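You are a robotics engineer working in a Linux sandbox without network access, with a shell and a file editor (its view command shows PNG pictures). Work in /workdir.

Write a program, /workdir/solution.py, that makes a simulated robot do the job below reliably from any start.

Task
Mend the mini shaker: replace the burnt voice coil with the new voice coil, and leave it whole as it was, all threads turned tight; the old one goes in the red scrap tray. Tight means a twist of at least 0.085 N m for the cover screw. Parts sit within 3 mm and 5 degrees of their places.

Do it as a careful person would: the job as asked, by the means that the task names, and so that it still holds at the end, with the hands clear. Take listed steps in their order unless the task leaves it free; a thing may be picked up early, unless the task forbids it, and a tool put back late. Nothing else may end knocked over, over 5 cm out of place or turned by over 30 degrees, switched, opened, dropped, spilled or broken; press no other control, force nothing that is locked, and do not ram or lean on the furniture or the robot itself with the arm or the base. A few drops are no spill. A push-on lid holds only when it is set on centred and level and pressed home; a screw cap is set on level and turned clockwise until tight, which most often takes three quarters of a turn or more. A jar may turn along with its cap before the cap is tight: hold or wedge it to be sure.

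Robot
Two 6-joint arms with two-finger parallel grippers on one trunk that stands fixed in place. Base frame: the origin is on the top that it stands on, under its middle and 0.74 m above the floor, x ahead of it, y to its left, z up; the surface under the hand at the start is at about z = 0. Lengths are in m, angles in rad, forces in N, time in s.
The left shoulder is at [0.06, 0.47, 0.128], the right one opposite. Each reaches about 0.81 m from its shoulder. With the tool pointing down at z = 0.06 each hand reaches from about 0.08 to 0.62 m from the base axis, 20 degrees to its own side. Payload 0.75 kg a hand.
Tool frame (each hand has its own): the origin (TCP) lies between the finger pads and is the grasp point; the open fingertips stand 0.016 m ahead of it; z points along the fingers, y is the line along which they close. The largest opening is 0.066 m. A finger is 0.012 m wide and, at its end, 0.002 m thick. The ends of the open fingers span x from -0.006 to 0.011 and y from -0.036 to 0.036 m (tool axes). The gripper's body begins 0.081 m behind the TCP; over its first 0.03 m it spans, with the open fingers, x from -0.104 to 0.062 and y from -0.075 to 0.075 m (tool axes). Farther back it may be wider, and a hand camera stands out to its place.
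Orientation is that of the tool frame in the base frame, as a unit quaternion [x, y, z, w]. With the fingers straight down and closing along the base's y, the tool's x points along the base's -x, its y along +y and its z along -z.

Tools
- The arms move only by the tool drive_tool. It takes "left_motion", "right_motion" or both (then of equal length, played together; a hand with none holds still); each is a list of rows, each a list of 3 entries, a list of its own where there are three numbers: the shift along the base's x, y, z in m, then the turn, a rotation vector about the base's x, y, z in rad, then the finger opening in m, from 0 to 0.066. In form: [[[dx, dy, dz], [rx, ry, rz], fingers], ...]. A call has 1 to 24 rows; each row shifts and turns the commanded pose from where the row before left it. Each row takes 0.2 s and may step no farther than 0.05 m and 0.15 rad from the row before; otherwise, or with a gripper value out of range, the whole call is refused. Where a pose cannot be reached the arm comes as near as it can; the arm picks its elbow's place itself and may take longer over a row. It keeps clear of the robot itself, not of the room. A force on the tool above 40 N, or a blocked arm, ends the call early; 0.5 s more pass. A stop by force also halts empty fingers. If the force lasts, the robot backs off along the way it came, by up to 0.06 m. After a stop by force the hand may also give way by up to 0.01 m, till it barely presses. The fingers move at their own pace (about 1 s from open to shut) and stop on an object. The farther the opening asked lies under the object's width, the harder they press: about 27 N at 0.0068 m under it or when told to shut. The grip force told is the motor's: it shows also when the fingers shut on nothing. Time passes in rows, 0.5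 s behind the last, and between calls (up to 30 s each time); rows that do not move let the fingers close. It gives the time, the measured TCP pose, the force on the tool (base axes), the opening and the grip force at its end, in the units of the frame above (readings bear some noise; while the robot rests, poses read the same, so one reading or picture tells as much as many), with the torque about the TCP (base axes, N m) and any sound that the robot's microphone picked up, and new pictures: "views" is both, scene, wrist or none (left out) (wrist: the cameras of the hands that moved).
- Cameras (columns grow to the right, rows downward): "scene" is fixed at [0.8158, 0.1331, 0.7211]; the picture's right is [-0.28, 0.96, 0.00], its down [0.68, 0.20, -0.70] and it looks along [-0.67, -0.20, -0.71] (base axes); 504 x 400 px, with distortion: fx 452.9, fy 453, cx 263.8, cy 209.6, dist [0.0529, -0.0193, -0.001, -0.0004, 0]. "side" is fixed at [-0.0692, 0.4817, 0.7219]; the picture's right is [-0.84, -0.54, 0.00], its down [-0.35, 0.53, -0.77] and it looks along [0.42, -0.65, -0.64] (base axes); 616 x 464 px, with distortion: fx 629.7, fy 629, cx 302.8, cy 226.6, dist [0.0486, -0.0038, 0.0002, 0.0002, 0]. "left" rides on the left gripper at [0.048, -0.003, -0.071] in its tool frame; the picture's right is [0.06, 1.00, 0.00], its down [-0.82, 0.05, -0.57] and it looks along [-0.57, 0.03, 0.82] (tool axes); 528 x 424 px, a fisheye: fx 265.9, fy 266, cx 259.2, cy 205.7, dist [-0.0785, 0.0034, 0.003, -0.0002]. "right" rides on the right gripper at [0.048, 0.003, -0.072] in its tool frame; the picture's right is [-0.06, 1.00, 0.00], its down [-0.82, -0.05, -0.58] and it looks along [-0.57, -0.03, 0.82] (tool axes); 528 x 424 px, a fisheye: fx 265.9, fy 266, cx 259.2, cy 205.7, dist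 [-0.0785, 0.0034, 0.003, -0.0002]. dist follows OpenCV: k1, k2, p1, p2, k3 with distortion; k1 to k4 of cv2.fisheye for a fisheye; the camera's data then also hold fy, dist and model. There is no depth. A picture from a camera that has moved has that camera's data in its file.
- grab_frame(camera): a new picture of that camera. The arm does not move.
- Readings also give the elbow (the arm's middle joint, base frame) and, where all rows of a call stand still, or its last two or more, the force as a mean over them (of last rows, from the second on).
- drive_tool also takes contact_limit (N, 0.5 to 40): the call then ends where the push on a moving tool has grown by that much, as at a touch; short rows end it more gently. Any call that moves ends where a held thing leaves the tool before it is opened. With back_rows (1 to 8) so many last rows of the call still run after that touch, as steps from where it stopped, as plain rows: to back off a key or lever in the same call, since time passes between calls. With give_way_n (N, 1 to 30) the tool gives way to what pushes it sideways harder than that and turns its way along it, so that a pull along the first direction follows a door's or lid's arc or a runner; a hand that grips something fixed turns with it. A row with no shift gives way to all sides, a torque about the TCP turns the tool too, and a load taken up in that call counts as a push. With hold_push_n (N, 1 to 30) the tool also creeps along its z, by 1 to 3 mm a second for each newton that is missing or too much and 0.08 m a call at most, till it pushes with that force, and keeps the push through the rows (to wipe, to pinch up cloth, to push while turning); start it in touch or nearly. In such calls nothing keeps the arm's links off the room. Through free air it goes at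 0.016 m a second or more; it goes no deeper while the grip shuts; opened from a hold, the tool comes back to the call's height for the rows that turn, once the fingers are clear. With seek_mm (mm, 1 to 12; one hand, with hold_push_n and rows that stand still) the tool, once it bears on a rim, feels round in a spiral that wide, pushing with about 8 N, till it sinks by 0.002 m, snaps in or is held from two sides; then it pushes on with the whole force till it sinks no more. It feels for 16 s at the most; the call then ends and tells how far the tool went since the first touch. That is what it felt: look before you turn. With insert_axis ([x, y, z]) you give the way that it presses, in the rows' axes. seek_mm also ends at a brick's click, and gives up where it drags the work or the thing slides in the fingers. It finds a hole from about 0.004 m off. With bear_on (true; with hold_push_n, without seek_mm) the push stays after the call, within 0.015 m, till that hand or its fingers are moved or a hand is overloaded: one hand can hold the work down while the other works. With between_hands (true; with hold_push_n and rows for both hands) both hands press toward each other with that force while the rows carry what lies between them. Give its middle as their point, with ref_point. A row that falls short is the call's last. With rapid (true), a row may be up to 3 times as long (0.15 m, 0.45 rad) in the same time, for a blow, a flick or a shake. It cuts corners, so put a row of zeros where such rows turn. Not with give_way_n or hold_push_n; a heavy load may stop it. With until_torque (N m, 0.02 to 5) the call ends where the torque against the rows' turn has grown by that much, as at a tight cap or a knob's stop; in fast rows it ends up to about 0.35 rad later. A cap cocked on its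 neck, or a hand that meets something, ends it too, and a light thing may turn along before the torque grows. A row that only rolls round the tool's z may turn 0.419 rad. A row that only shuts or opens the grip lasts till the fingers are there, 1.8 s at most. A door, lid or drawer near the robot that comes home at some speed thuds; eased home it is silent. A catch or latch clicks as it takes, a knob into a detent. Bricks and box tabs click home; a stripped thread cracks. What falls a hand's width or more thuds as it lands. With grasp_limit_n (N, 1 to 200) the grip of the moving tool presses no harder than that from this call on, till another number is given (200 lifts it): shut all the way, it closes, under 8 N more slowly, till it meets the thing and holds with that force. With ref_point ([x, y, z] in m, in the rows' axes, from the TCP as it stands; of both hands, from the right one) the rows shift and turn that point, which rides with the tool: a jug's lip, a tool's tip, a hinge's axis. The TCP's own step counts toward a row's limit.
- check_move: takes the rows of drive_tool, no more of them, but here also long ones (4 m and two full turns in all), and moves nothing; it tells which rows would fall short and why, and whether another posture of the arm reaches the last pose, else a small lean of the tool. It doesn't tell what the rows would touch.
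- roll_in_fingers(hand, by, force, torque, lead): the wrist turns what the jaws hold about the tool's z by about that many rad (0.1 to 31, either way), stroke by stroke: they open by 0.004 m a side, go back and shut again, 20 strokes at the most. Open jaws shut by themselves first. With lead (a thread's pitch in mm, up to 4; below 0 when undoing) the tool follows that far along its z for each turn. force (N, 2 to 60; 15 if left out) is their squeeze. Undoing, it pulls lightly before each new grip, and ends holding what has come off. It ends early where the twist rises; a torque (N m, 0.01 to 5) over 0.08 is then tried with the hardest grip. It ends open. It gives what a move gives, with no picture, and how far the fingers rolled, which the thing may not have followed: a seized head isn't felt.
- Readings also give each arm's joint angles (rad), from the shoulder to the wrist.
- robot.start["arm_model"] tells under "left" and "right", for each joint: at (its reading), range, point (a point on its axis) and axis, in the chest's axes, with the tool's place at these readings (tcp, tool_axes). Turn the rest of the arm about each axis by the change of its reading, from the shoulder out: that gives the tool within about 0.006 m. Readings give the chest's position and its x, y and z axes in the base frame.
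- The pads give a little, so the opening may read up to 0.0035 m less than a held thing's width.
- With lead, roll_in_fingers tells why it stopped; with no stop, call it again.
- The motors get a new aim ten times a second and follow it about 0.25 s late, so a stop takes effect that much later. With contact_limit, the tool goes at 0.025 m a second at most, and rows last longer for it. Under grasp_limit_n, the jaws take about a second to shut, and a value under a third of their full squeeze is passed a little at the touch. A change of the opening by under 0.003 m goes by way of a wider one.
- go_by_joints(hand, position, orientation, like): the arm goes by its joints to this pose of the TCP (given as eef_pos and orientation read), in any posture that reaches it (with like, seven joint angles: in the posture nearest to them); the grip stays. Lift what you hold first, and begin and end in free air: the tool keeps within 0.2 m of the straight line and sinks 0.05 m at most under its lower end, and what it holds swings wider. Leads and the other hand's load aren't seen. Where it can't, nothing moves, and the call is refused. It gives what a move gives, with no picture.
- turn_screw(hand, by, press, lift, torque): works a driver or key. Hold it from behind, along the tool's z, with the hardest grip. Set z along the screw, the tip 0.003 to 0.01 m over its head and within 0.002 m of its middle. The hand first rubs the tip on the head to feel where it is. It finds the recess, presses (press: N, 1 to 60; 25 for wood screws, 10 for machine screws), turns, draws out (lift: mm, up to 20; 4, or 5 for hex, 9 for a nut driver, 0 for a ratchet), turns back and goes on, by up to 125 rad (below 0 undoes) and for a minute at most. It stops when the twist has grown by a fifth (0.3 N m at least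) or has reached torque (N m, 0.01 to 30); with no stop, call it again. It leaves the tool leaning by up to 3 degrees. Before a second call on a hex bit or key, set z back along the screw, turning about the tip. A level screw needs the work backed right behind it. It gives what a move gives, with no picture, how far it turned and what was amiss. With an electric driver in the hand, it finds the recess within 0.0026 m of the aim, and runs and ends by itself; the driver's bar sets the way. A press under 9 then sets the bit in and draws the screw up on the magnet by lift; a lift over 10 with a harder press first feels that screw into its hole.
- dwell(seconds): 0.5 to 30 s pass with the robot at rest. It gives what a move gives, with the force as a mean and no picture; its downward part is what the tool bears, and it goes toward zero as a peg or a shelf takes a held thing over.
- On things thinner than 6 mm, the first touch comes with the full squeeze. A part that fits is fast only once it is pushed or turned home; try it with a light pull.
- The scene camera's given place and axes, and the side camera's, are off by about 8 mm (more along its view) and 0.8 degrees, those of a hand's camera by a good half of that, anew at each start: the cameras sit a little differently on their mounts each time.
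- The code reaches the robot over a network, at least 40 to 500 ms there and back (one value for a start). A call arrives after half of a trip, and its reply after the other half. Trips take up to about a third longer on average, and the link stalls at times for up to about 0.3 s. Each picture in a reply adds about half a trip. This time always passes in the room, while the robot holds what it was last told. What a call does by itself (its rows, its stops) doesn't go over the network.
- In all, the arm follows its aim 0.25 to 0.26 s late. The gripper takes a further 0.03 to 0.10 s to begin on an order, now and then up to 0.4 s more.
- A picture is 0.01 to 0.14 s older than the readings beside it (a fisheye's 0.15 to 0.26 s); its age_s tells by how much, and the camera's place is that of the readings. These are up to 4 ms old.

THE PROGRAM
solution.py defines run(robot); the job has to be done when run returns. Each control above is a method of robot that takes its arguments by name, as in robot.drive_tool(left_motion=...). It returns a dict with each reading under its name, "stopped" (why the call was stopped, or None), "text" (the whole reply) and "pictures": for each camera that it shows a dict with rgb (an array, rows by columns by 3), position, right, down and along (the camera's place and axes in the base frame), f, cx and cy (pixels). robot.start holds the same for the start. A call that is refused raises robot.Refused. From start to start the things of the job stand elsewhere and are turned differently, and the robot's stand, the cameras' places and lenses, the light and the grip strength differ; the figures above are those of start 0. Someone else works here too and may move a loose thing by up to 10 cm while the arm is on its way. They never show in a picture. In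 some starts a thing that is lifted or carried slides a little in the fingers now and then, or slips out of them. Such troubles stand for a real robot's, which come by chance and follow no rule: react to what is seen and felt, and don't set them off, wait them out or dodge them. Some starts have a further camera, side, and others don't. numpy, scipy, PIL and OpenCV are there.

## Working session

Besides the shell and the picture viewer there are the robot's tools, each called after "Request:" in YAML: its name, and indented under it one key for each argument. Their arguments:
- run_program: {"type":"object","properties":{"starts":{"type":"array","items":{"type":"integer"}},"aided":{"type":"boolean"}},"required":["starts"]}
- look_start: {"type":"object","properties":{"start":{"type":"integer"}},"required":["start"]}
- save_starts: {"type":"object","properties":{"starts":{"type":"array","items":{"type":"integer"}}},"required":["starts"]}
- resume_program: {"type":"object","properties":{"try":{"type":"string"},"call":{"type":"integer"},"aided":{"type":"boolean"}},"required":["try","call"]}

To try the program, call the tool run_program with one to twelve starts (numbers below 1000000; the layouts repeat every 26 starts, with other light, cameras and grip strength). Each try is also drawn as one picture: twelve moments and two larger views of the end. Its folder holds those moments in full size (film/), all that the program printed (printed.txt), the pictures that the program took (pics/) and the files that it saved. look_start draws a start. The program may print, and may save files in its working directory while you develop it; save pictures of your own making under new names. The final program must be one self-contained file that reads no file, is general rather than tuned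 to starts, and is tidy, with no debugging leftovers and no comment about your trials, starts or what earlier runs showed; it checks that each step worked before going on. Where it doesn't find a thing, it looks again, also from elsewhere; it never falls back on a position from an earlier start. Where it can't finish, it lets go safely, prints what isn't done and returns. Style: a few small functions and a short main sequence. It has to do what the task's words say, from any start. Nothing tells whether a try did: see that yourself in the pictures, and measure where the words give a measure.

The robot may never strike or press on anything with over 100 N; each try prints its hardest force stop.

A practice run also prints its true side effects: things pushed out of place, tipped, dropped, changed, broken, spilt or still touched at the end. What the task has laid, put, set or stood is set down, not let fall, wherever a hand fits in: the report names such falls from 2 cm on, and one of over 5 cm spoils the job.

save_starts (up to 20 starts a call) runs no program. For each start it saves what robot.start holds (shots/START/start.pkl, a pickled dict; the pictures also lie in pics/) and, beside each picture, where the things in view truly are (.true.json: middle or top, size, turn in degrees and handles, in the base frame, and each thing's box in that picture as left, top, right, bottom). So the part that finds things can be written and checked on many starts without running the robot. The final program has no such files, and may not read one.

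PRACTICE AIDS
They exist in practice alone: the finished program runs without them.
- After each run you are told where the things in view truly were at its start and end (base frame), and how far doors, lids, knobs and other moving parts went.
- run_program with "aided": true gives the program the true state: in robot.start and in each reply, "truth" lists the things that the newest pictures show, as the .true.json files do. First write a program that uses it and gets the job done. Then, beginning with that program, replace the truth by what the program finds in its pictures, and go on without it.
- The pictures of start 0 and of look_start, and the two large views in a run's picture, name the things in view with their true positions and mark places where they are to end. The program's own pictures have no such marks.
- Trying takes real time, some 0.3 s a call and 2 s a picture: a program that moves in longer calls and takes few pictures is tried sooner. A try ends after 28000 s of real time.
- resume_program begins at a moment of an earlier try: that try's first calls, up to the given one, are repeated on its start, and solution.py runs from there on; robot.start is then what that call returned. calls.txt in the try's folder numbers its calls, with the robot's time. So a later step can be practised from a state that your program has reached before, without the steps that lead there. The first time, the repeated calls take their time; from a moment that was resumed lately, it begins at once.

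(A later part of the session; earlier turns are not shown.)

```bash
cd /workdir && cat src/carry.py src/main.py
```

```text
# ---------------------------------------------------------------- carrying

LIFT, HOVER = 0.052, 0.035  # straight up by these, any part is clear of its seat, and the fingers of any part
FACET = np.pi / 4  # the fingers sit firmest on the cover's boss and the ring's hub at multiples of this from their axes
SWINGS = FACET * np.array([0, 1, -1, 2, -2, 3, -3, 4])
TIPPED, RIGHTED = -0.5, 1.0  # the tool's pitch for taking a lying coil, and for letting it fall onto its foot
SPIRAL = [np.zeros(3)] * 2 + [rot(UP * 2.4 * k) @ [0.0005 * np.sqrt(k), 0, 0] for k in range(2, 10)]


def gripping(thing, frame, yaw, pitch):
    """The tool's pose in which the fingers have the thing, standing at frame."""
    return hanging(apply(frame, UP * thing.pinch), yaw, pitch) @ pose(-PAD)


def workable(bench, hand, thing, tool, stretch=STRETCH):
    """Whether the hand can come down to that pose, with its fingers open for the thing."""
    return hand.reaches(raised(tool, LIFT)) and hand.reaches(tool, stretch=stretch) and bench.clear(tool, thing.opening, thing)


def plan(bench, thing, goal, keep_yaw):
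    """The hand, its yaw and pitch for taking the thing to goal, and by how much it turns on the way; or None."""
    fits = lambda frame, yaw: workable(bench, hand, thing, gripping(thing, frame, yaw, pitch), stretch)
    for stretch, pitch in [(FIRM, pitch) for pitch in np.arange(5) / 10] + [(STRETCH, pitch) for pitch in np.arange(8) / 10]:
        for hand in sorted(bench.hands, key=lambda hand: max(hand.distance(goal[:3, 3]), hand.distance(thing.point()))):
            begin, end = hand.heading(thing.point()), hand.heading(goal[:3, 3])
            turns = [yaw_of(goal) - yaw_of(thing.at)] if keep_yaw else end - begin + SWINGS
            square = wrap(yaw_of(thing.at) - begin, FACET) if thing.period else 0.0
            for yaw in begin + square + SWINGS:
                for turn in turns if fits(thing.at, yaw) else ():
                    if fits(goal, yaw + turn):
                        return hand, yaw, pitch, turn
    return None


def check_hold(bench, hand):
    """Looks at how the held thing sits in the fingers. Gives that picture."""
    thing, view = bench.held(hand), hand.look()
    for wider, sunk in ((1, 0), (3, 0), (2, 0.007), (2, 0.014)):
        if hand.width > thing.width - 0.004 and bench.track(view, thing, wider * SLID, hand.at[:3, :3], sunk):
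            return view
    raise Trouble(f"the {thing.name} has slipped in the fingers")


def check_aim(bench, hand, base, spread):
    """Looks at the held thing, and at the base that it is bound for."""
    view = check_hold(bench, hand)
    if base and not bench.track(view, base, spread):
        raise Trouble(f"the {base.name} has been moved")


def pick(bench, hand, thing, tool):
    """Takes the thing and lifts it clear; tool gives the hand's pose for wherever the thing is."""
    bench.go(hand, raised(tool(), HOVER), thing.opening)
    if not bench.track(hand.look(), thing.carrier or thing):
        raise Trouble(f"the {thing.name} has been moved")
    hand.move(raised(tool(), 0.004), 0.01)
    hand.settle(tool(), 0.001, 0.0012)
    if not -0.003 < hand.open_to(0.0) - thing.width < 0.005:
        raise Trouble(f"the fingers missed the {thing.name}")
    thing.set(thing.at, hand)
    thing.local[1, 3] -= apply(thing.local, UP * thing.pinch)[1]
    taken = hand.at
    hand.move(raised(taken, 0.02), 0.004, free=False, wiggle=False)
    hand.move(raised(taken, LIFT), 0.01)
    check_hold(bench, hand)


def hover(bench, hand, base, aim):
    """Brings the held thing over the base, following that if it has been moved. aim gives the hand's pose."""
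    for _ in range(3):
        bench.go(hand, aim())
        view = check_hold(bench, hand)
        if base is None or bench.track(view, base):
            return
        if not (base.colour and bench.spot(view, base)):
            bench.find(base)
    raise Trouble(f"the {base.name} doesn't show under the hand")


def sink(bench, thing, place):
    """Lowers the held thing onto its place. Where it is held up, it is lifted and tried a little aside."""
    hand, base, snug = thing.carrier, place.carrier, place.carrier in (bench.shaker, bench.holder)
    aim = lambda height, aside=np.zeros(3): pose(aside + UP * height) @ place.at @ inv(thing.local)
    hover(bench, hand, base, lambda: aim(LIFT))
    gate = thing.gate if snug else 0.001
    for aside in SPIRAL:
        hand.move(aim(LIFT if thing is bench.key else gate + 0.006, aside), 0.01)
        check_aim(bench, hand, base, CLOSE)
        hand.settle(hand.arched(aim(gate, aside), 0.003), 0.0004 if snug else 0.002, 0.0015)
        hand.lower(aim(0, aside))
        hand.relax()
        check_aim(bench, hand, None if thing is bench.key else base, CLOSE)
        gate = min(gate, left := gap(thing.at, place.at)[2])
        if left < (0.0025 if snug else 0.008):
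            return
    raise Trouble(f"the {thing.name} won't go into its place")


def release(bench, hand):
    """Lets go of what is held and draws the hand back."""
    thing = bench.held(hand)
    thing.set(thing.at)
    hand.relax(thing.opening)
    hand.move(raised(hand.at, HOVER), 0.01)


def put(bench, thing, place):
    hand = thing.carrier
    sink(bench, thing, place)
    release(bench, hand)
    view = hand.look()
    if not (bench.track(view, thing) and sits(bench, view, thing, place)):
        raise Trouble(f"the {thing.name} doesn't sit right")


def sits(bench, view, thing, place):
    """Whether the thing, just seen in that picture, is in its place; in the shaker it rides on that from now on."""
    base = place.carrier
    miss = lambda: apply(inv(place.at), thing.point()) - UP * thing.middle
    if np.linalg.norm(miss()) > 0.08 or (base in (bench.shaker, bench.tray) and not bench.track(view, base)):
        return False
    if base is not bench.shaker:
        return bool(np.all(np.abs(miss()) < ([0.045, 0.04, 0.025] if base else 0.008)))
    if np.linalg.norm(miss()) > 0.0025 or thing.tilt > 0.06 or (thing.period and abs(gap(thing.at, place.at)[5]) > 0.06):
        return False
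    thing.local, thing.carrier = place.local, base
    return True


def free_spots(bench, thing, radius, hands):
    """Points of bare mat, with that much room around them and within reach of all these hands; the nearest first."""
    away = lambda point: np.linalg.norm(GROUND[..., :2] - point[:2], axis=-1)
    room = ndimage.distance_transform_edt(bench.bare) * 0.005
    for other in bench.around(thing):
        room = np.minimum(room, away(other.point()) - other.radius - 0.02)
    cost = away(thing.point()) + 4 * np.maximum(radius + 0.035 - room, 0)
    for hand in hands:
        cost += 3 * np.maximum(np.abs(away(hand.chain.shoulder) - 0.39) - 0.13, 0)
    cost[(room < radius + 0.005) | (np.abs(GROUND[..., :2] - [0.28, 0]) > [0.14, 0.46]).any(-1)] = np.inf
    while np.isfinite(cost).any():
        point = GROUND.reshape(-1, 3)[cost.argmin()]
        cost[away(point) < 0.04] = np.inf
        yield point


def set_down(bench, hand, pitch, suits=lambda frame: True):
    """Sets what is held on bare mat by feel, with the tool at that pitch, where its pose there suits."""
    thing = bench.held(hand)
    for spot in free_spots(bench, thing, max(thing.radius, 0.045), [hand]):
        for swing in SWINGS:
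            tool = hanging(spot, hand.heading(spot) + swing, pitch)
            tool = pose(spot - apply(tool @ thing.local, UP * thing.middle)) @ tool
            tool = raised(tool, -apply(tool @ thing.local, thing.skin)[:, 2].min())
            if workable(bench, hand, thing, tool) and hand.reaches(raised(tool, 2 * LIFT)) and suits(tool @ thing.local):
                bench.go(hand, raised(tool, 2 * LIFT))
                hand.move(raised(tool, 0.012), 0.015)
                hand.lower(tool)
                return release(bench, hand)
    raise Trouble(f"there is no room for the {thing.name}")


def stand_up(bench, coil):
    """Stands a lying coil on its foot by a swing of the wrist, or else lays it where there is room for that."""
    hand = bench.nearest(coil)[0]
    tool = lambda frame, pitch, flip=0.0, lift=0.0015: raised(
        gripping(coil, frame, np.arctan2(frame[1, 2], frame[0, 2]) + flip, pitch), lift)
    if workable(bench, hand, coil, tool(coil.at, TIPPED)):
        pick(bench, hand, coil, lambda: tool(coil.at, TIPPED))
        set_down(bench, hand, RIGHTED)
        return coil.set(upright(coil.point(coil.foot) * [1, 1, 0] - UP * coil.foot))
    roomy = lambda frame: all(workable(bench, hand, coil, pose(0.015 * aside) @ tool(frame, TIPPED))
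                              for aside in rot(np.outer(SWINGS, UP))[:, 0])
    for grasp in product((0, 0.2, -0.2, 0.4, -0.4), (0, np.pi), (0.0015, 0.0045)):
        if workable(bench, hand, coil, tool(coil.at, *grasp)):
            pick(bench, hand, coil, lambda: tool(coil.at, *grasp))
            return set_down(bench, hand, grasp[0], roomy)
    raise Trouble(f"the {coil.name} lies out of the fingers' reach")


def transfer(bench, thing, place, keep_yaw=False):
    """Takes the thing to its place with one hand. Gives False if neither hand can."""
    way, planned = plan(bench, thing, place.at, keep_yaw), thing.at
    if way is None:
        return False
    hand, yaw, pitch, turn = way
    place = Placed(place.local @ upright((0, 0, 0), yaw_of(thing.at) + turn - yaw_of(place.at)), place.carrier)
    for wanted in filter(None, (place.carrier, thing.carrier or thing)):
        bench.find(wanted, hand)
    if np.linalg.norm(gap(thing.at, planned)[:3]) > 0.015:
        raise Trouble(f"the {thing.name} has been moved")
    pick(bench, hand, thing, lambda: gripping(thing, thing.at, yaw, pitch))
    put(bench, thing, place)
    return True


def park(bench, thing, hands=None):
    """Sets the thing aside on the mat."""
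    spots = free_spots(bench, thing, thing.radius, hands or bench.nearest(thing)[:1])
    if not any(transfer(bench, thing, Placed(pose(spot - UP * thing.foot))) for spot in spots):
        raise Trouble(f"there is no room for the {thing.name}")


def take_off(bench, thing):
    """Sees to it that the part is out of the shaker and on the mat."""
    if thing.carrier is None:
        bench.find(thing)
    if thing.point(thing.foot)[2] > 0.02:
        park(bench, thing)


def bring(bench, thing, base, height=0.0):
    """Puts the thing into its seat in the shaker, or into the tray; by way of the mat, if it has to change hands."""
    place = Placed(pose(UP * height), base)
    if base.at is None:
        bench.find(base)
    for _ in range(4):
        if thing.carrier is None and sits(bench, bench.find(thing), thing, place):
            return
        if thing.tilt > 1 and not thing.period:
            stand_up(bench, thing)
        elif transfer(bench, thing, place, bool(thing.period)):
            return
        else:
            park(bench, thing, bench.hands)
    raise Trouble(f"the {thing.name} can't be brought to the {base.name}")


def recover(bench):
    """After a mishap, takes the busy hand up into free air, and has it set down any part that it still holds."""
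    hand = bench.busy
    thing = bench.held(hand)
    if thing and hand.width < thing.width - 0.004:
        thing.set(thing.at)
    if not bench.held(hand):
        hand.relax(min(hand.width + 0.01, WIDE) if hand.width > 0.003 else None)
    hand.move(hand.leaning(raised(hand.at, LIFT if hand.at[2, 3] < 0.18 else 0.0)), 0.01, free=False)
    hand.jump(hand.q + hand.sag)
    if bench.held(hand) not in (None, bench.key):
        set_down(bench, hand, np.arcsin(-hand.at[2, 0]))


# ---------------------------------------------------------------- the job

TRIES = 8


def attempt(robot, bench, step, *things):
    """Tries a step till it has worked. Gives whether it has."""
    for tries in range(TRIES):
        try:
            if tries and bench.busy:
                recover(bench)
            step(bench, *things)
            return True
        except (Trouble, robot.Refused) as trouble:
            print(f"Trouble: {trouble}.")
    return False


def withdraw(bench):
    if bench.key.carrier:
        return_key(bench)
    if bench.busy:
        recover(bench)
        bench.rest(bench.busy)


def run(robot):
    bench = Bench(robot)
    first, second = bench.screws
    steps = [("finding the shaker", Bench.wake),
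             ("looking over the bench", Bench.survey),
             ("undoing the first screw", undo, first),
             ("undoing the second screw", undo, second),
             ("taking the cover off", take_off, bench.cover),
             ("taking the flexure ring out", take_off, bench.ring),
             ("scrapping the burnt coil", bring, bench.old_coil, bench.tray, 0.004 - bench.old_coil.foot),
             ("fitting the new coil", bring, bench.new_coil, bench.shaker),
             ("fitting the flexure ring", bring, bench.ring, bench.shaker),
             ("fitting the cover", bring, bench.cover, bench.shaker),
             ("running the first screw in", run_in, first),
             ("running the second screw in", run_in, second),
             ("tightening the first screw", tighten, first),
             ("tightening the second screw", tighten, second),
             ("putting the key back", return_key)]
    while steps and attempt(robot, bench, *steps[0][1:]):
        steps.pop(0)
    attempt(robot, bench, withdraw)
    print("Not done: " + ", ".join(step[0] for step in steps) + "." if steps else "The shaker is mended.")
```

```bash
cd /workdir && cat src/bench.py src/models.py
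```

```text
# ---------------------------------------------------------------- finding things and getting about

ROUGH = np.array([0.012, 0.012, 0.012, 0.06, 0.06, 0.15])  # how far off a pose may be before a picture is fitted
FRESH = np.array([0.005, 0.005, 0.005, 0.02, 0.02, 0.08])
CLOSE = np.array([0.0015, 0.0015, 0.0007, 0.003, 0.003, 0.02])
LEVEL = CLOSE * [1, 1, 0.1, 0.3, 0.3, 1]
SLID = np.array([0.004, 0.0007, 0.003, 0.02, 0.06, 0.03])  # likewise, in the fingers and in the tool's axes
SLANTED = np.array([0.005, 0.005, 0.005, 0.12, 0.12, 0.12])  # likewise, for a thing that doesn't stand upright
OVER = 0.14  # at this height an empty hand passes over everything
BACK = 0.45  # beyond this, the bench is left alone
LOOKOUTS = [(0.2, 0.4), (0.2, 0.13), (0.29, 0.1), (0.37, 0.13), (0.36, 0.34)]  # for the left hand; the first is also its rest
GROUND = np.moveaxis(np.mgrid[0.05:0.6:0.005, -0.6:0.6:0.005, 0:1][..., 0], 0, -1)
POST = np.vstack([Drum(0, 0, 0.09, low, low + 0.02, None).edges(UP, 0.01)[0] for low in np.arange(4) * 0.04])


def vantage(hand, point, distance, swing=0.0, pitch=0.0):
    """A tool pose from which the hand's camera has the point in plain view."""
    back = hand.mount[:3, 3] + max(distance, OVER + 0.073 - point[2]) * np.array([-0.26, 0, 0.966])
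    return hand.leaning(hanging(point, hand.heading(point) + swing, pitch) @ pose(-back), point)


def lookout(hand, x, y):
    return hanging([x, y * np.sign(hand.chain.shoulder[1]), 0.25])


def bare_mat(view):
    """For each cell of GROUND: 1 if it shows as bare mat, -1 if as something else, 0 if not at all."""
    pixels = view.project(GROUND)
    shade = view.sample(pixels, cv2.blur(view.rgb, (4, 4))) / MAT
    plain = (shade.max(-1) < 1.13 * shade.min(-1)) & (shade[..., 1] > np.maximum(0.97 * shade.mean(-1), 0.45))
    return np.where(plain, 1, -1) * (view.shows(pixels) & (view.sample(pixels, view.glare.astype(np.float32)) < 0.5))


class Bench:
    """The two hands, and what they have seen of the things."""

    def __init__(self, robot):
        self.right, self.left = self.hands = [Hand(robot, side) for side in ("right", "left")]
        self.shaker = Thing("shaker", BODY, dark, 0.0, 0.076, np.pi)
        self.cover = Thing("cover", COVER, white, 0.067, 0.091, np.pi, pinch=0.0855, width=0.0355, gate=0.0153)
        self.ring = Thing("flexure ring", RING, warm(0.62, 0.95), 0.062, 0.0823, np.pi / 3, 0.077, 0.0181, gate=0.041)
        self.old_coil = voice_coil("burnt coil", BURNT, SOOT, dark)
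        self.new_coil = voice_coil("new coil", COPPER, DULL_COPPER, warm(0.15, 0.9))
        self.tray = Thing("scrap tray", TRAY, warm(-0.3, 0.2), 0.0, 0.03, np.pi)
        self.key = Thing("hex key", KEY, warm(0.2, 0.6), 0.0, 0.11, np.pi, pinch=0.1005, width=0.0148, gate=0.032)
        self.key.stances += [raised(stance, HEAD_TOP - 0.004 - KEY_TIP) for stance in self.key.stances]
        self.holder = Thing("key's holder", HOLDER, None, 0.0, 0.04)
        self.screws = [Thing("cover screw", SCREW, dark, 0.06, HEAD_TOP) for _ in SIDES]
        for part in (self.cover, self.ring, self.old_coil):
            part.local, part.carrier = np.eye(4), self.shaker
        for screw, side in zip(self.screws, SIDES):
            screw.local, screw.carrier = pose([side * SCREW_X, 0, 0]), self.cover
        self.holder.local, self.holder.carrier = np.eye(4), self.key
        self.things = [self.shaker, self.cover, self.ring, self.old_coil, self.new_coil, self.tray, self.key,
                       self.holder] + self.screws
        self.fixtures = np.vstack([GROUND.reshape(-1, 3) - 0.002 * UP, POST * [0.7, 0.7, 1]]
                                  + [POST + hand.chain.shoulder * [1, 1, 0] for hand in self.hands])
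        self.busy, self.bare = None, None

    def fit(self, view, thing, frame, spread, axes=np.eye(3)):
        """The thing's pose near frame as the picture has it, and the share of its edges that show there."""
        camera, solids, riders, others = inv(view.frame), thing.fallen if frame[2, 2] < 0.5 else thing.solids, [], []
        for other in self.things:
            if other is self.cover and other.carrier is thing:
                solids = solids + other.solids
            elif other.on(thing) is not None:
                riders += [(other.solids, other.on(thing))] * (other is not thing)
            elif other.at is not None:
                others.append((other.solids, camera @ other.at))
        slanted = frame[2, 2] < 0.9 and thing.carrier is None
        centre = inv(frame) @ pose(apply(frame, UP * thing.middle), axes)
        fitted, share = fit_pose(view, solids, camera @ frame, np.maximum(spread, SLANTED * slanted), centre, riders, others)
        frame = view.frame @ fitted
        sight, sunk = apply(frame, UP * thing.middle) - view.frame[:3, 3], -apply(frame, thing.skin)[:, 2].min()
        return pose(sight / sight[2] * sunk) @ frame if slanted and sunk > 0 else frame, share

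    def track(self, view, thing, spread=FRESH, axes=np.eye(3), sunk=0.0):
        """Whether the thing shows about where it was, or sunk by so much; if so, its pose is put right."""
        frame, share = self.fit(view, thing, raised(thing.at, -sunk), spread, axes)
        found = share > (THERE if np.linalg.norm(apply(frame, UP * thing.middle) - thing.point()) < 0.003 else FOUND)
        if found:
            thing.set(frame, thing.carrier)
        return found

    def spot(self, view, thing, spread=FRESH):
        """Whether the thing shows anywhere in the picture; if so, its pose is put right."""
        frames = [frame for frame in guesses(view, thing) if self.plausible(view, thing, frame)]
        frame, share = max((self.fit(view, thing, frame, spread) for frame in frames[:6]), key=lambda fit: fit[1], default=(None, 0))
        if share > FOUND / 2:
            frame, share = self.fit(view, thing, frame, spread)
        if share > SURE:
            if thing.period and thing.at is not None:
                frame = frame @ upright((0, 0, 0), thing.period * round((yaw_of(thing.at) - yaw_of(frame)) / thing.period))
            thing.set(frame)
        return share > SURE

    def plausible(self, view, thing, frame):
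        """Whether the thing, at frame, would be on the working part of the bench and in plain view."""
        point, others = apply(frame, UP * thing.middle), [(other.solids, inv(view.frame) @ other.at) for other in self.around(thing)]
        return 0.03 < point[0] < 0.52 and abs(point[1]) < 0.6 and min(hand.distance(point) for hand in self.hands) > 0.14 \
            and unit(view.frame[:3, 3] - point)[2] > 0.6 and view.shows(view.project(apply(frame, thing.skin))).mean() > 0.75 \
            and trace(others, unit(apply(inv(view.frame), [point])))[0][0] > np.linalg.norm(view.frame[:3, 3] - point)

    def around(self, carrier):
        """The things of known place that neither are the carrier nor ride on it."""
        return [thing for thing in self.things if thing.at is not None and thing.on(carrier) is None]

    def held(self, hand):
        return next((thing for thing in self.things if thing.carrier is hand), None)

    def clear(self, tool, opening, taken):
        """Whether a gripper at that pose keeps off everything but the thing that it takes.

        Its body also has to keep well over whatever lies on the mat, the more so towards the bench's back.
        """
        litter = GROUND[~self.bare]
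        litter = np.vstack([litter + 0.012 * UP, litter + np.outer(np.maximum(litter[:, 0] - BACK, 0.03), UP)])
        points = np.vstack([apply(thing.at, thing.skin) for thing in self.around(taken)] + [self.fixtures])
        x, y, z = np.vstack([apply(inv(tool), points), (far := apply(inv(tool), litter))[far[:, 2] < -0.055]]).T
        least, most, thick = (np.interp(-z, GIRTH[:, 0], column) for column in GIRTH.T[1:])
        beyond = np.abs(y) - opening / 2
        return not np.any((z < 0.018) & (z > -0.15) & (x > least - 0.003) & (x < most + 0.003) & (beyond < thick + 0.003)
                          & ((beyond > -0.012) | (z < -0.05)))

    def go(self, hand, target, grip=None):
        """Takes the hand to target, over whatever stands in the way and with the other hand at rest."""
        if self.busy not in (None, hand):
            self.rest(self.busy)
        self.busy = hand
        if target is None:
            raise Trouble(f"a place is out of the {hand.side} hand's reach")
        step = gap(target, hand.at)
        if np.hypot(*step[:2]) > 0.012 or np.linalg.norm(step[3:]) > 0.2:
            height = self.headroom(hand, target)
            for frame, opening in ((hand.at, None), (target, grip)):
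                if frame[2, 3] < height - 0.003:
                    hand.move(hand.leaning(raised(frame, height - frame[2, 3])), grip=opening, wiggle=False)
        hand.move(target, grip=grip)

    def rest(self, hand):
        self.busy = hand
        self.go(hand, lookout(hand, *LOOKOUTS[0]))
        self.busy = None

    def headroom(self, hand, target):
        """How high the tool has to pass on its way to target."""
        held = self.held(hand)
        if held is None:
            return OVER
        way, top = np.linspace(hand.at[:2, 3], target[:2, 3], 20), 0.04
        for thing in self.around(hand):
            if np.linalg.norm(way - thing.point()[:2], axis=1).min() < thing.radius + 0.1 + 0.15 * abs(target[2, 0]):
                top = max(top, thing.point(thing.top)[2])
        return top + 0.02 + max(hand.at[2, 3] - apply(held.at, held.skin)[:, 2].min(), 0.017)

    def views(self, hands):
        """Pictures from each lookout of these hands in turn."""
        for hand in hands:
            for place in LOOKOUTS:
                self.go(hand, lookout(hand, *place), WIDE)
                yield hand.look()

    def nearest(self, thing):
        """The empty hands, the one nearest to the thing first."""
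        hands = [hand for hand in self.hands if not self.held(hand)]
        return hands if thing.at is None else sorted(hands, key=lambda hand: hand.distance(thing.point()))

    def inspect(self, thing, hand):
        """A close picture that shows the thing where it was, or near there; None if there is none."""
        for swing in (0.0, 0.9, -0.9, 0.0):
            self.go(hand, vantage(hand, thing.point(thing.top), 0.12 + thing.radius / 2, swing), WIDE)
            view = hand.look()
            if self.track(view, thing):
                return view
            self.spot(view, thing)
        return None

    def find(self, thing, hand=None):
        """Gives a good picture of the thing, seeking it over the bench if it isn't where it was."""
        lookouts = self.views(self.nearest(thing))
        while thing.at is None or not (close := self.inspect(thing, hand or self.nearest(thing)[0])):
            if not any(self.spot(view, thing) for view in lookouts):
                raise Trouble(f"the {thing.name} can't be found")
        return close

    def survey(self):
        """Looks over the whole bench, for the loose things and for bare mat."""
        votes, missing = 0, [self.key, self.tray, self.new_coil]
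        for view in self.views(self.hands):
            votes += bare_mat(view)
            missing = [thing for thing in missing if not self.spot(view, thing)]
        self.bare = (votes > 0) & (GROUND[..., 0] < BACK)

    def wake(self):
        """Finds the shaker, and each hand's own errors from pictures of it."""
        for hand in self.hands:
            hand.jump(hand.joints_for(lookout(hand, *LOOKOUTS[0])))
        if not any(self.spot(view, self.shaker, ROUGH) for view in self.views(self.hands)):
            raise Trouble("the shaker can't be found")
        anchor = None
        for hand in self.nearest(self.shaker):
            anchor = self.calibrate(hand, anchor)

    def calibrate(self, hand, anchor):
        sightings = []
        for stand in [(0.25, 0, 0), (0.26, 0, 0.5), (0.19, 1.2, 0), (0.19, -1.2, 0), (0.16, 0, 0)] * 2:
            self.go(hand, vantage(hand, self.shaker.point(0.07), *stand), WIDE)
            view = hand.look()
            if (sightings and self.track(view, self.shaker, 2 * FRESH)) or self.spot(view, self.shaker, ROUGH):
                sightings.append((hand.q, inv(view.frame) @ self.shaker.at))
                self.shaker.set(hand.calibrate(sightings, anchor))
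            if len(sightings) == 5:
                hand.mounts = None
                return self.shaker.at
        raise Trouble(f"the {hand.side} hand's camera can't make out the shaker")


# ---------------------------------------------------------------- the things of the job

WHITE, PALE, BLACK, VOID = (.85, .85, .85), (.45, .5, .45), (.19, .18, .19), (.05, .05, .05)
SLATE, NAVY, STEEL, GREY = (.3, .36, .43), (.11, .16, .18), (.78, .76, .74), (.48, .5, .5)
BRASS, DULL_BRASS, COPPER, DULL_COPPER = (.8, .63, .23), (.47, .34, .08), (.86, .58, .24), (.42, .22, .05)
BURNT, SOOT, RED = (.2, .15, .13), (.1, .08, .06), (.62, .26, .22)
ORANGE, DULL_ORANGE, WOOD, DULL_WOOD = (.75, .38, .15), (.5, .22, .07), (.88, .8, .58), (.6, .52, .33)
THERE, FOUND, SURE = 0.45, 0.6, 0.7  # the share of a thing's edges that must show in its place, near that, and anywhere else
SCREW_X, DOWEL_Y, HEAD_TOP, KEY_TIP, TAPER, SIDES = 0.044, 0.041, 0.0805, 0.008, 0.002, (1, -1)

# The shaker's parts are modelled where they sit in it: z from the bench up, x along the line of the screws.
BODY = [Slab(0, 0, 0.0601, 0.0601, 0, 0.0083, (BLACK, BLACK)),
        Drum(0, 0, 0.036, 0.008, 0.062, (SLATE, NAVY, VOID), 0.018),
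        Drum(0, 0, 0.0362, 0.062, 0.067, (STEEL, NAVY, SOOT), 0.0307),
        Drum(0, 0, 0.0181, 0.008, 0.043, (VOID, VOID)), Drum(0, 0, 0.0108, 0.043, 0.058, (STEEL, VOID))]
BODY += [Drum(s * SCREW_X, 0, 0.0085, 0.008, 0.067, (SLATE, NAVY, VOID), 0.003) for s in SIDES]
BODY += [Drum(s * SCREW_X, 0, 0.0031, 0.008, 0.06, (VOID, VOID)) for s in SIDES]
BODY += [Drum(0, s * DOWEL_Y, 0.007, 0.047, 0.067, (SLATE, NAVY)) for s in SIDES]
COVER = [Drum(0, 0, 0.0361, 0.067, 0.075, (WHITE, PALE, BLACK), 0.0113),
         Drum(0, 0, 0.018, 0.075, 0.091, (WHITE, WHITE, BLACK), 0.0113)]
COVER += [Drum(s * SCREW_X, 0, 0.00925, 0.067, 0.075, (WHITE, PALE)) for s in SIDES]
COVER += [Drum(0, s * DOWEL_Y, 0.0071, 0.067, 0.073, (WHITE, PALE)) for s in SIDES]
SCREW = [Drum(0, 0, 0.0048, 0.075, HEAD_TOP, (VOID, VOID)), Drum(0, 0, 0.003, 0.06, 0.075, (VOID, VOID))]
RING = [Drum(0, 0, 0.0291, 0.062, 0.0668, (BRASS, DULL_BRASS, DULL_BRASS), 0.0239),
        Drum(0, 0, 0.0101, 0.062, 0.0823, (BRASS, DULL_BRASS, SOOT), 0.0067)]
RING += [Slab(0.017, 0, 0.0075, 0.003, 0.062, 0.0665, (BRASS, DULL_BRASS), k * np.pi / 3) for k in range(6)]
TRAY = [Slab(0, 0, 0.069, 0.054, 0, 0.004, (RED, RED))]
TRAY += [Slab(s * 0.0675, 0, 0.0025, 0.055, 0, 0.03, (RED, RED)) for s in SIDES]
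TRAY += [Slab(0, s * 0.0525, 0.07, 0.0025, 0, 0.03, (RED, RED)) for s in SIDES]
KEY = [Bar(0.1008, (0.036, 0.008, 0.0092), 0.0056, ORANGE), Drum(0, 0, 0.0069, 0.073, 0.097, (ORANGE, DULL_ORANGE)),
       Drum(0, 0, 0.0026, KEY_TIP + TAPER, 0.09, (VOID, VOID))]
HOLDER = [Drum(0, 0, 0.012, 0.008, 0.04, (WOOD, DULL_WOOD, SOOT), 0.0034), Drum(0, 0, 0.0035, 0.008, 0.02, (SOOT, SOOT)),
          Backdrop(0, 0, 0.035, 0, 0.008, (GREY, GREY))]


def coil_shape(light, dull, stem):
    return [Drum(0, 0, 0.0162, 0.045, 0.058, (light, dull)), Drum(0, 0, 0.0145, 0.043, 0.05, (dull, dull)),
            Drum(0, 0, 0.0145, 0.05, 0.0625, (light, light)), Drum(0, 0, 0.0059, 0.0625, 0.1035, (light, stem))]


def warm(least, most):
    """A test for the strong colours between two hues, where 0 is red and 1 is yellow."""
    def test(rgb):
        red, green, blue = np.moveaxis(rgb, -1, 0)
        hue = (green - blue) / np.maximum(red - blue, 1e-3)
        return (hue > least) & (hue < most) & (red - blue > 0.25 * (red + blue + 0.1))
    return test


def dark(rgb):
    return (rgb.max(-1) < 0.45) & (rgb[..., 0] < rgb[..., 1] + 0.1)


def white(rgb):
    return (rgb.min(-1) > 0.62) & (rgb[..., 1] < 1.07 * np.maximum(rgb[..., 0], rgb[..., 2]))


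class Placed:
    """A frame that rides on its carrier: a hand, a thing, or (None) the bench."""

    def __init__(self, local=None, carrier=None):
        self.local, self.carrier = local, carrier

    @property
    def at(self):
        if self.local is None or self.carrier is None:
            return self.local
        return None if self.carrier.at is None else self.carrier.at @ self.local

    def on(self, carrier):
        """Its frame within that of the carrier, if it rides on that; else None."""
        if self is carrier:
            return np.eye(4)
        if self.carrier is carrier:
            return self.local
        below = self.carrier.on(carrier) if isinstance(self.carrier, Placed) else None
        return None if below is None else below @ self.local

    def set(self, frame, carrier=None):
        local = frame if carrier is None else inv(carrier.at) @ frame
        self.local, self.carrier = pose(local[:3, 3], rot(rotvec(local))), carrier


class Thing(Placed):
    """foot and top are heights in its model; it looks the same after a turn by period (0: after any turn).

    The fingers take it at the height pinch, where it is width wide. It meets its seat at gate above its place there.
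    """

    def __init__(self, name, solids, colour, foot, top, period=0.0, pinch=0.0, width=0.0, gate=0.0):
        super().__init__()
        self.name, self.solids, self.fallen, self.colour, self.period = name, solids, solids, colour, period
        self.foot, self.top, self.middle = foot, top, (foot + top) / 2
        self.pinch, self.width, self.opening, self.gate = pinch, width, width + 0.018, gate
        self.skin = np.vstack([solid.edges(UP, 0.004)[0] for solid in solids])
        self.radius = np.hypot(*self.skin[:, :2].T).max()
        self.stances = [upright(-UP * foot, yaw) for yaw in np.arange(0, period - 0.01, np.pi / 12)] or [pose(-UP * foot)]

    def point(self, height=None):
        """The point of its axis at that height, or its middle."""
        return apply(self.at, UP * (self.middle if height is None else height))

    @property
    def tilt(self):
        return np.arccos(np.clip(self.at[2, 2], -1, 1))


def voice_coil(name, light, dull, colour):
    coil = Thing(name, coil_shape(light, dull, dull), colour, 0.043, 0.103, pinch=0.085, width=0.0107, gate=0.0165)
    coil.fallen = coil_shape(light, dull, light)
    lying = pose(UP * 0.0123, rot([0, 1.795, 0])) @ pose(-UP * 0.0735)
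    coil.stances += [upright((0, 0, 0), yaw) @ lying for yaw in np.arange(24) * np.pi / 12]
    return coil


def patches(view, colour):
    """The convex outlines of the picture's patches of a colour, singly and in close groups."""
    mask, hulls = colour(cv2.blur(view.rgb, (3, 3))) & ~view.hidden, {}
    for spread in (1, 7):
        labels = ndimage.label(ndimage.binary_dilation(mask, iterations=spread))[0] * mask
        for label, pixels in ndimage.value_indices(labels, ignore_value=0).items():
            hull = cv2.convexHull(np.float32(pixels[::-1]).T.copy())
            if cv2.contourArea(hull) > 60:
                hulls[hull.tobytes()] = hull
    return hulls.values()


def guesses(view, thing):
    """Poses in which the thing, standing on the bench, would just cover a patch of its colour; the best first."""
    skin = np.vstack([solid.edges(UP, 0.006)[0] for solid in thing.solids if thing.colour(np.array(solid.tones[0]))])
    found = []

    def middle(hull):
        moments = cv2.moments(hull)
        return view.on_level(np.array([moments["m10"], moments["m01"]]) / max(moments["m00"], 1), skin[:, 2].mean() - thing.foot)

    for patch in patches(view, thing.colour):
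        for stance in thing.stances:
            frame = pose(middle(patch) * [1, 1, 0]) @ stance
            for _ in range(3):
                drawn = cv2.convexHull(np.float32(view.project(apply(frame, skin))))
                frame = pose(middle(patch) - middle(drawn)) @ frame
            common = cv2.intersectConvexConvex(patch, drawn)[0]
            found.append((common / (cv2.contourArea(patch) + cv2.contourArea(drawn) - common), frame))
    return [frame for overlap, frame in sorted(found, key=lambda entry: -entry[0]) if overlap > 0.55]
```

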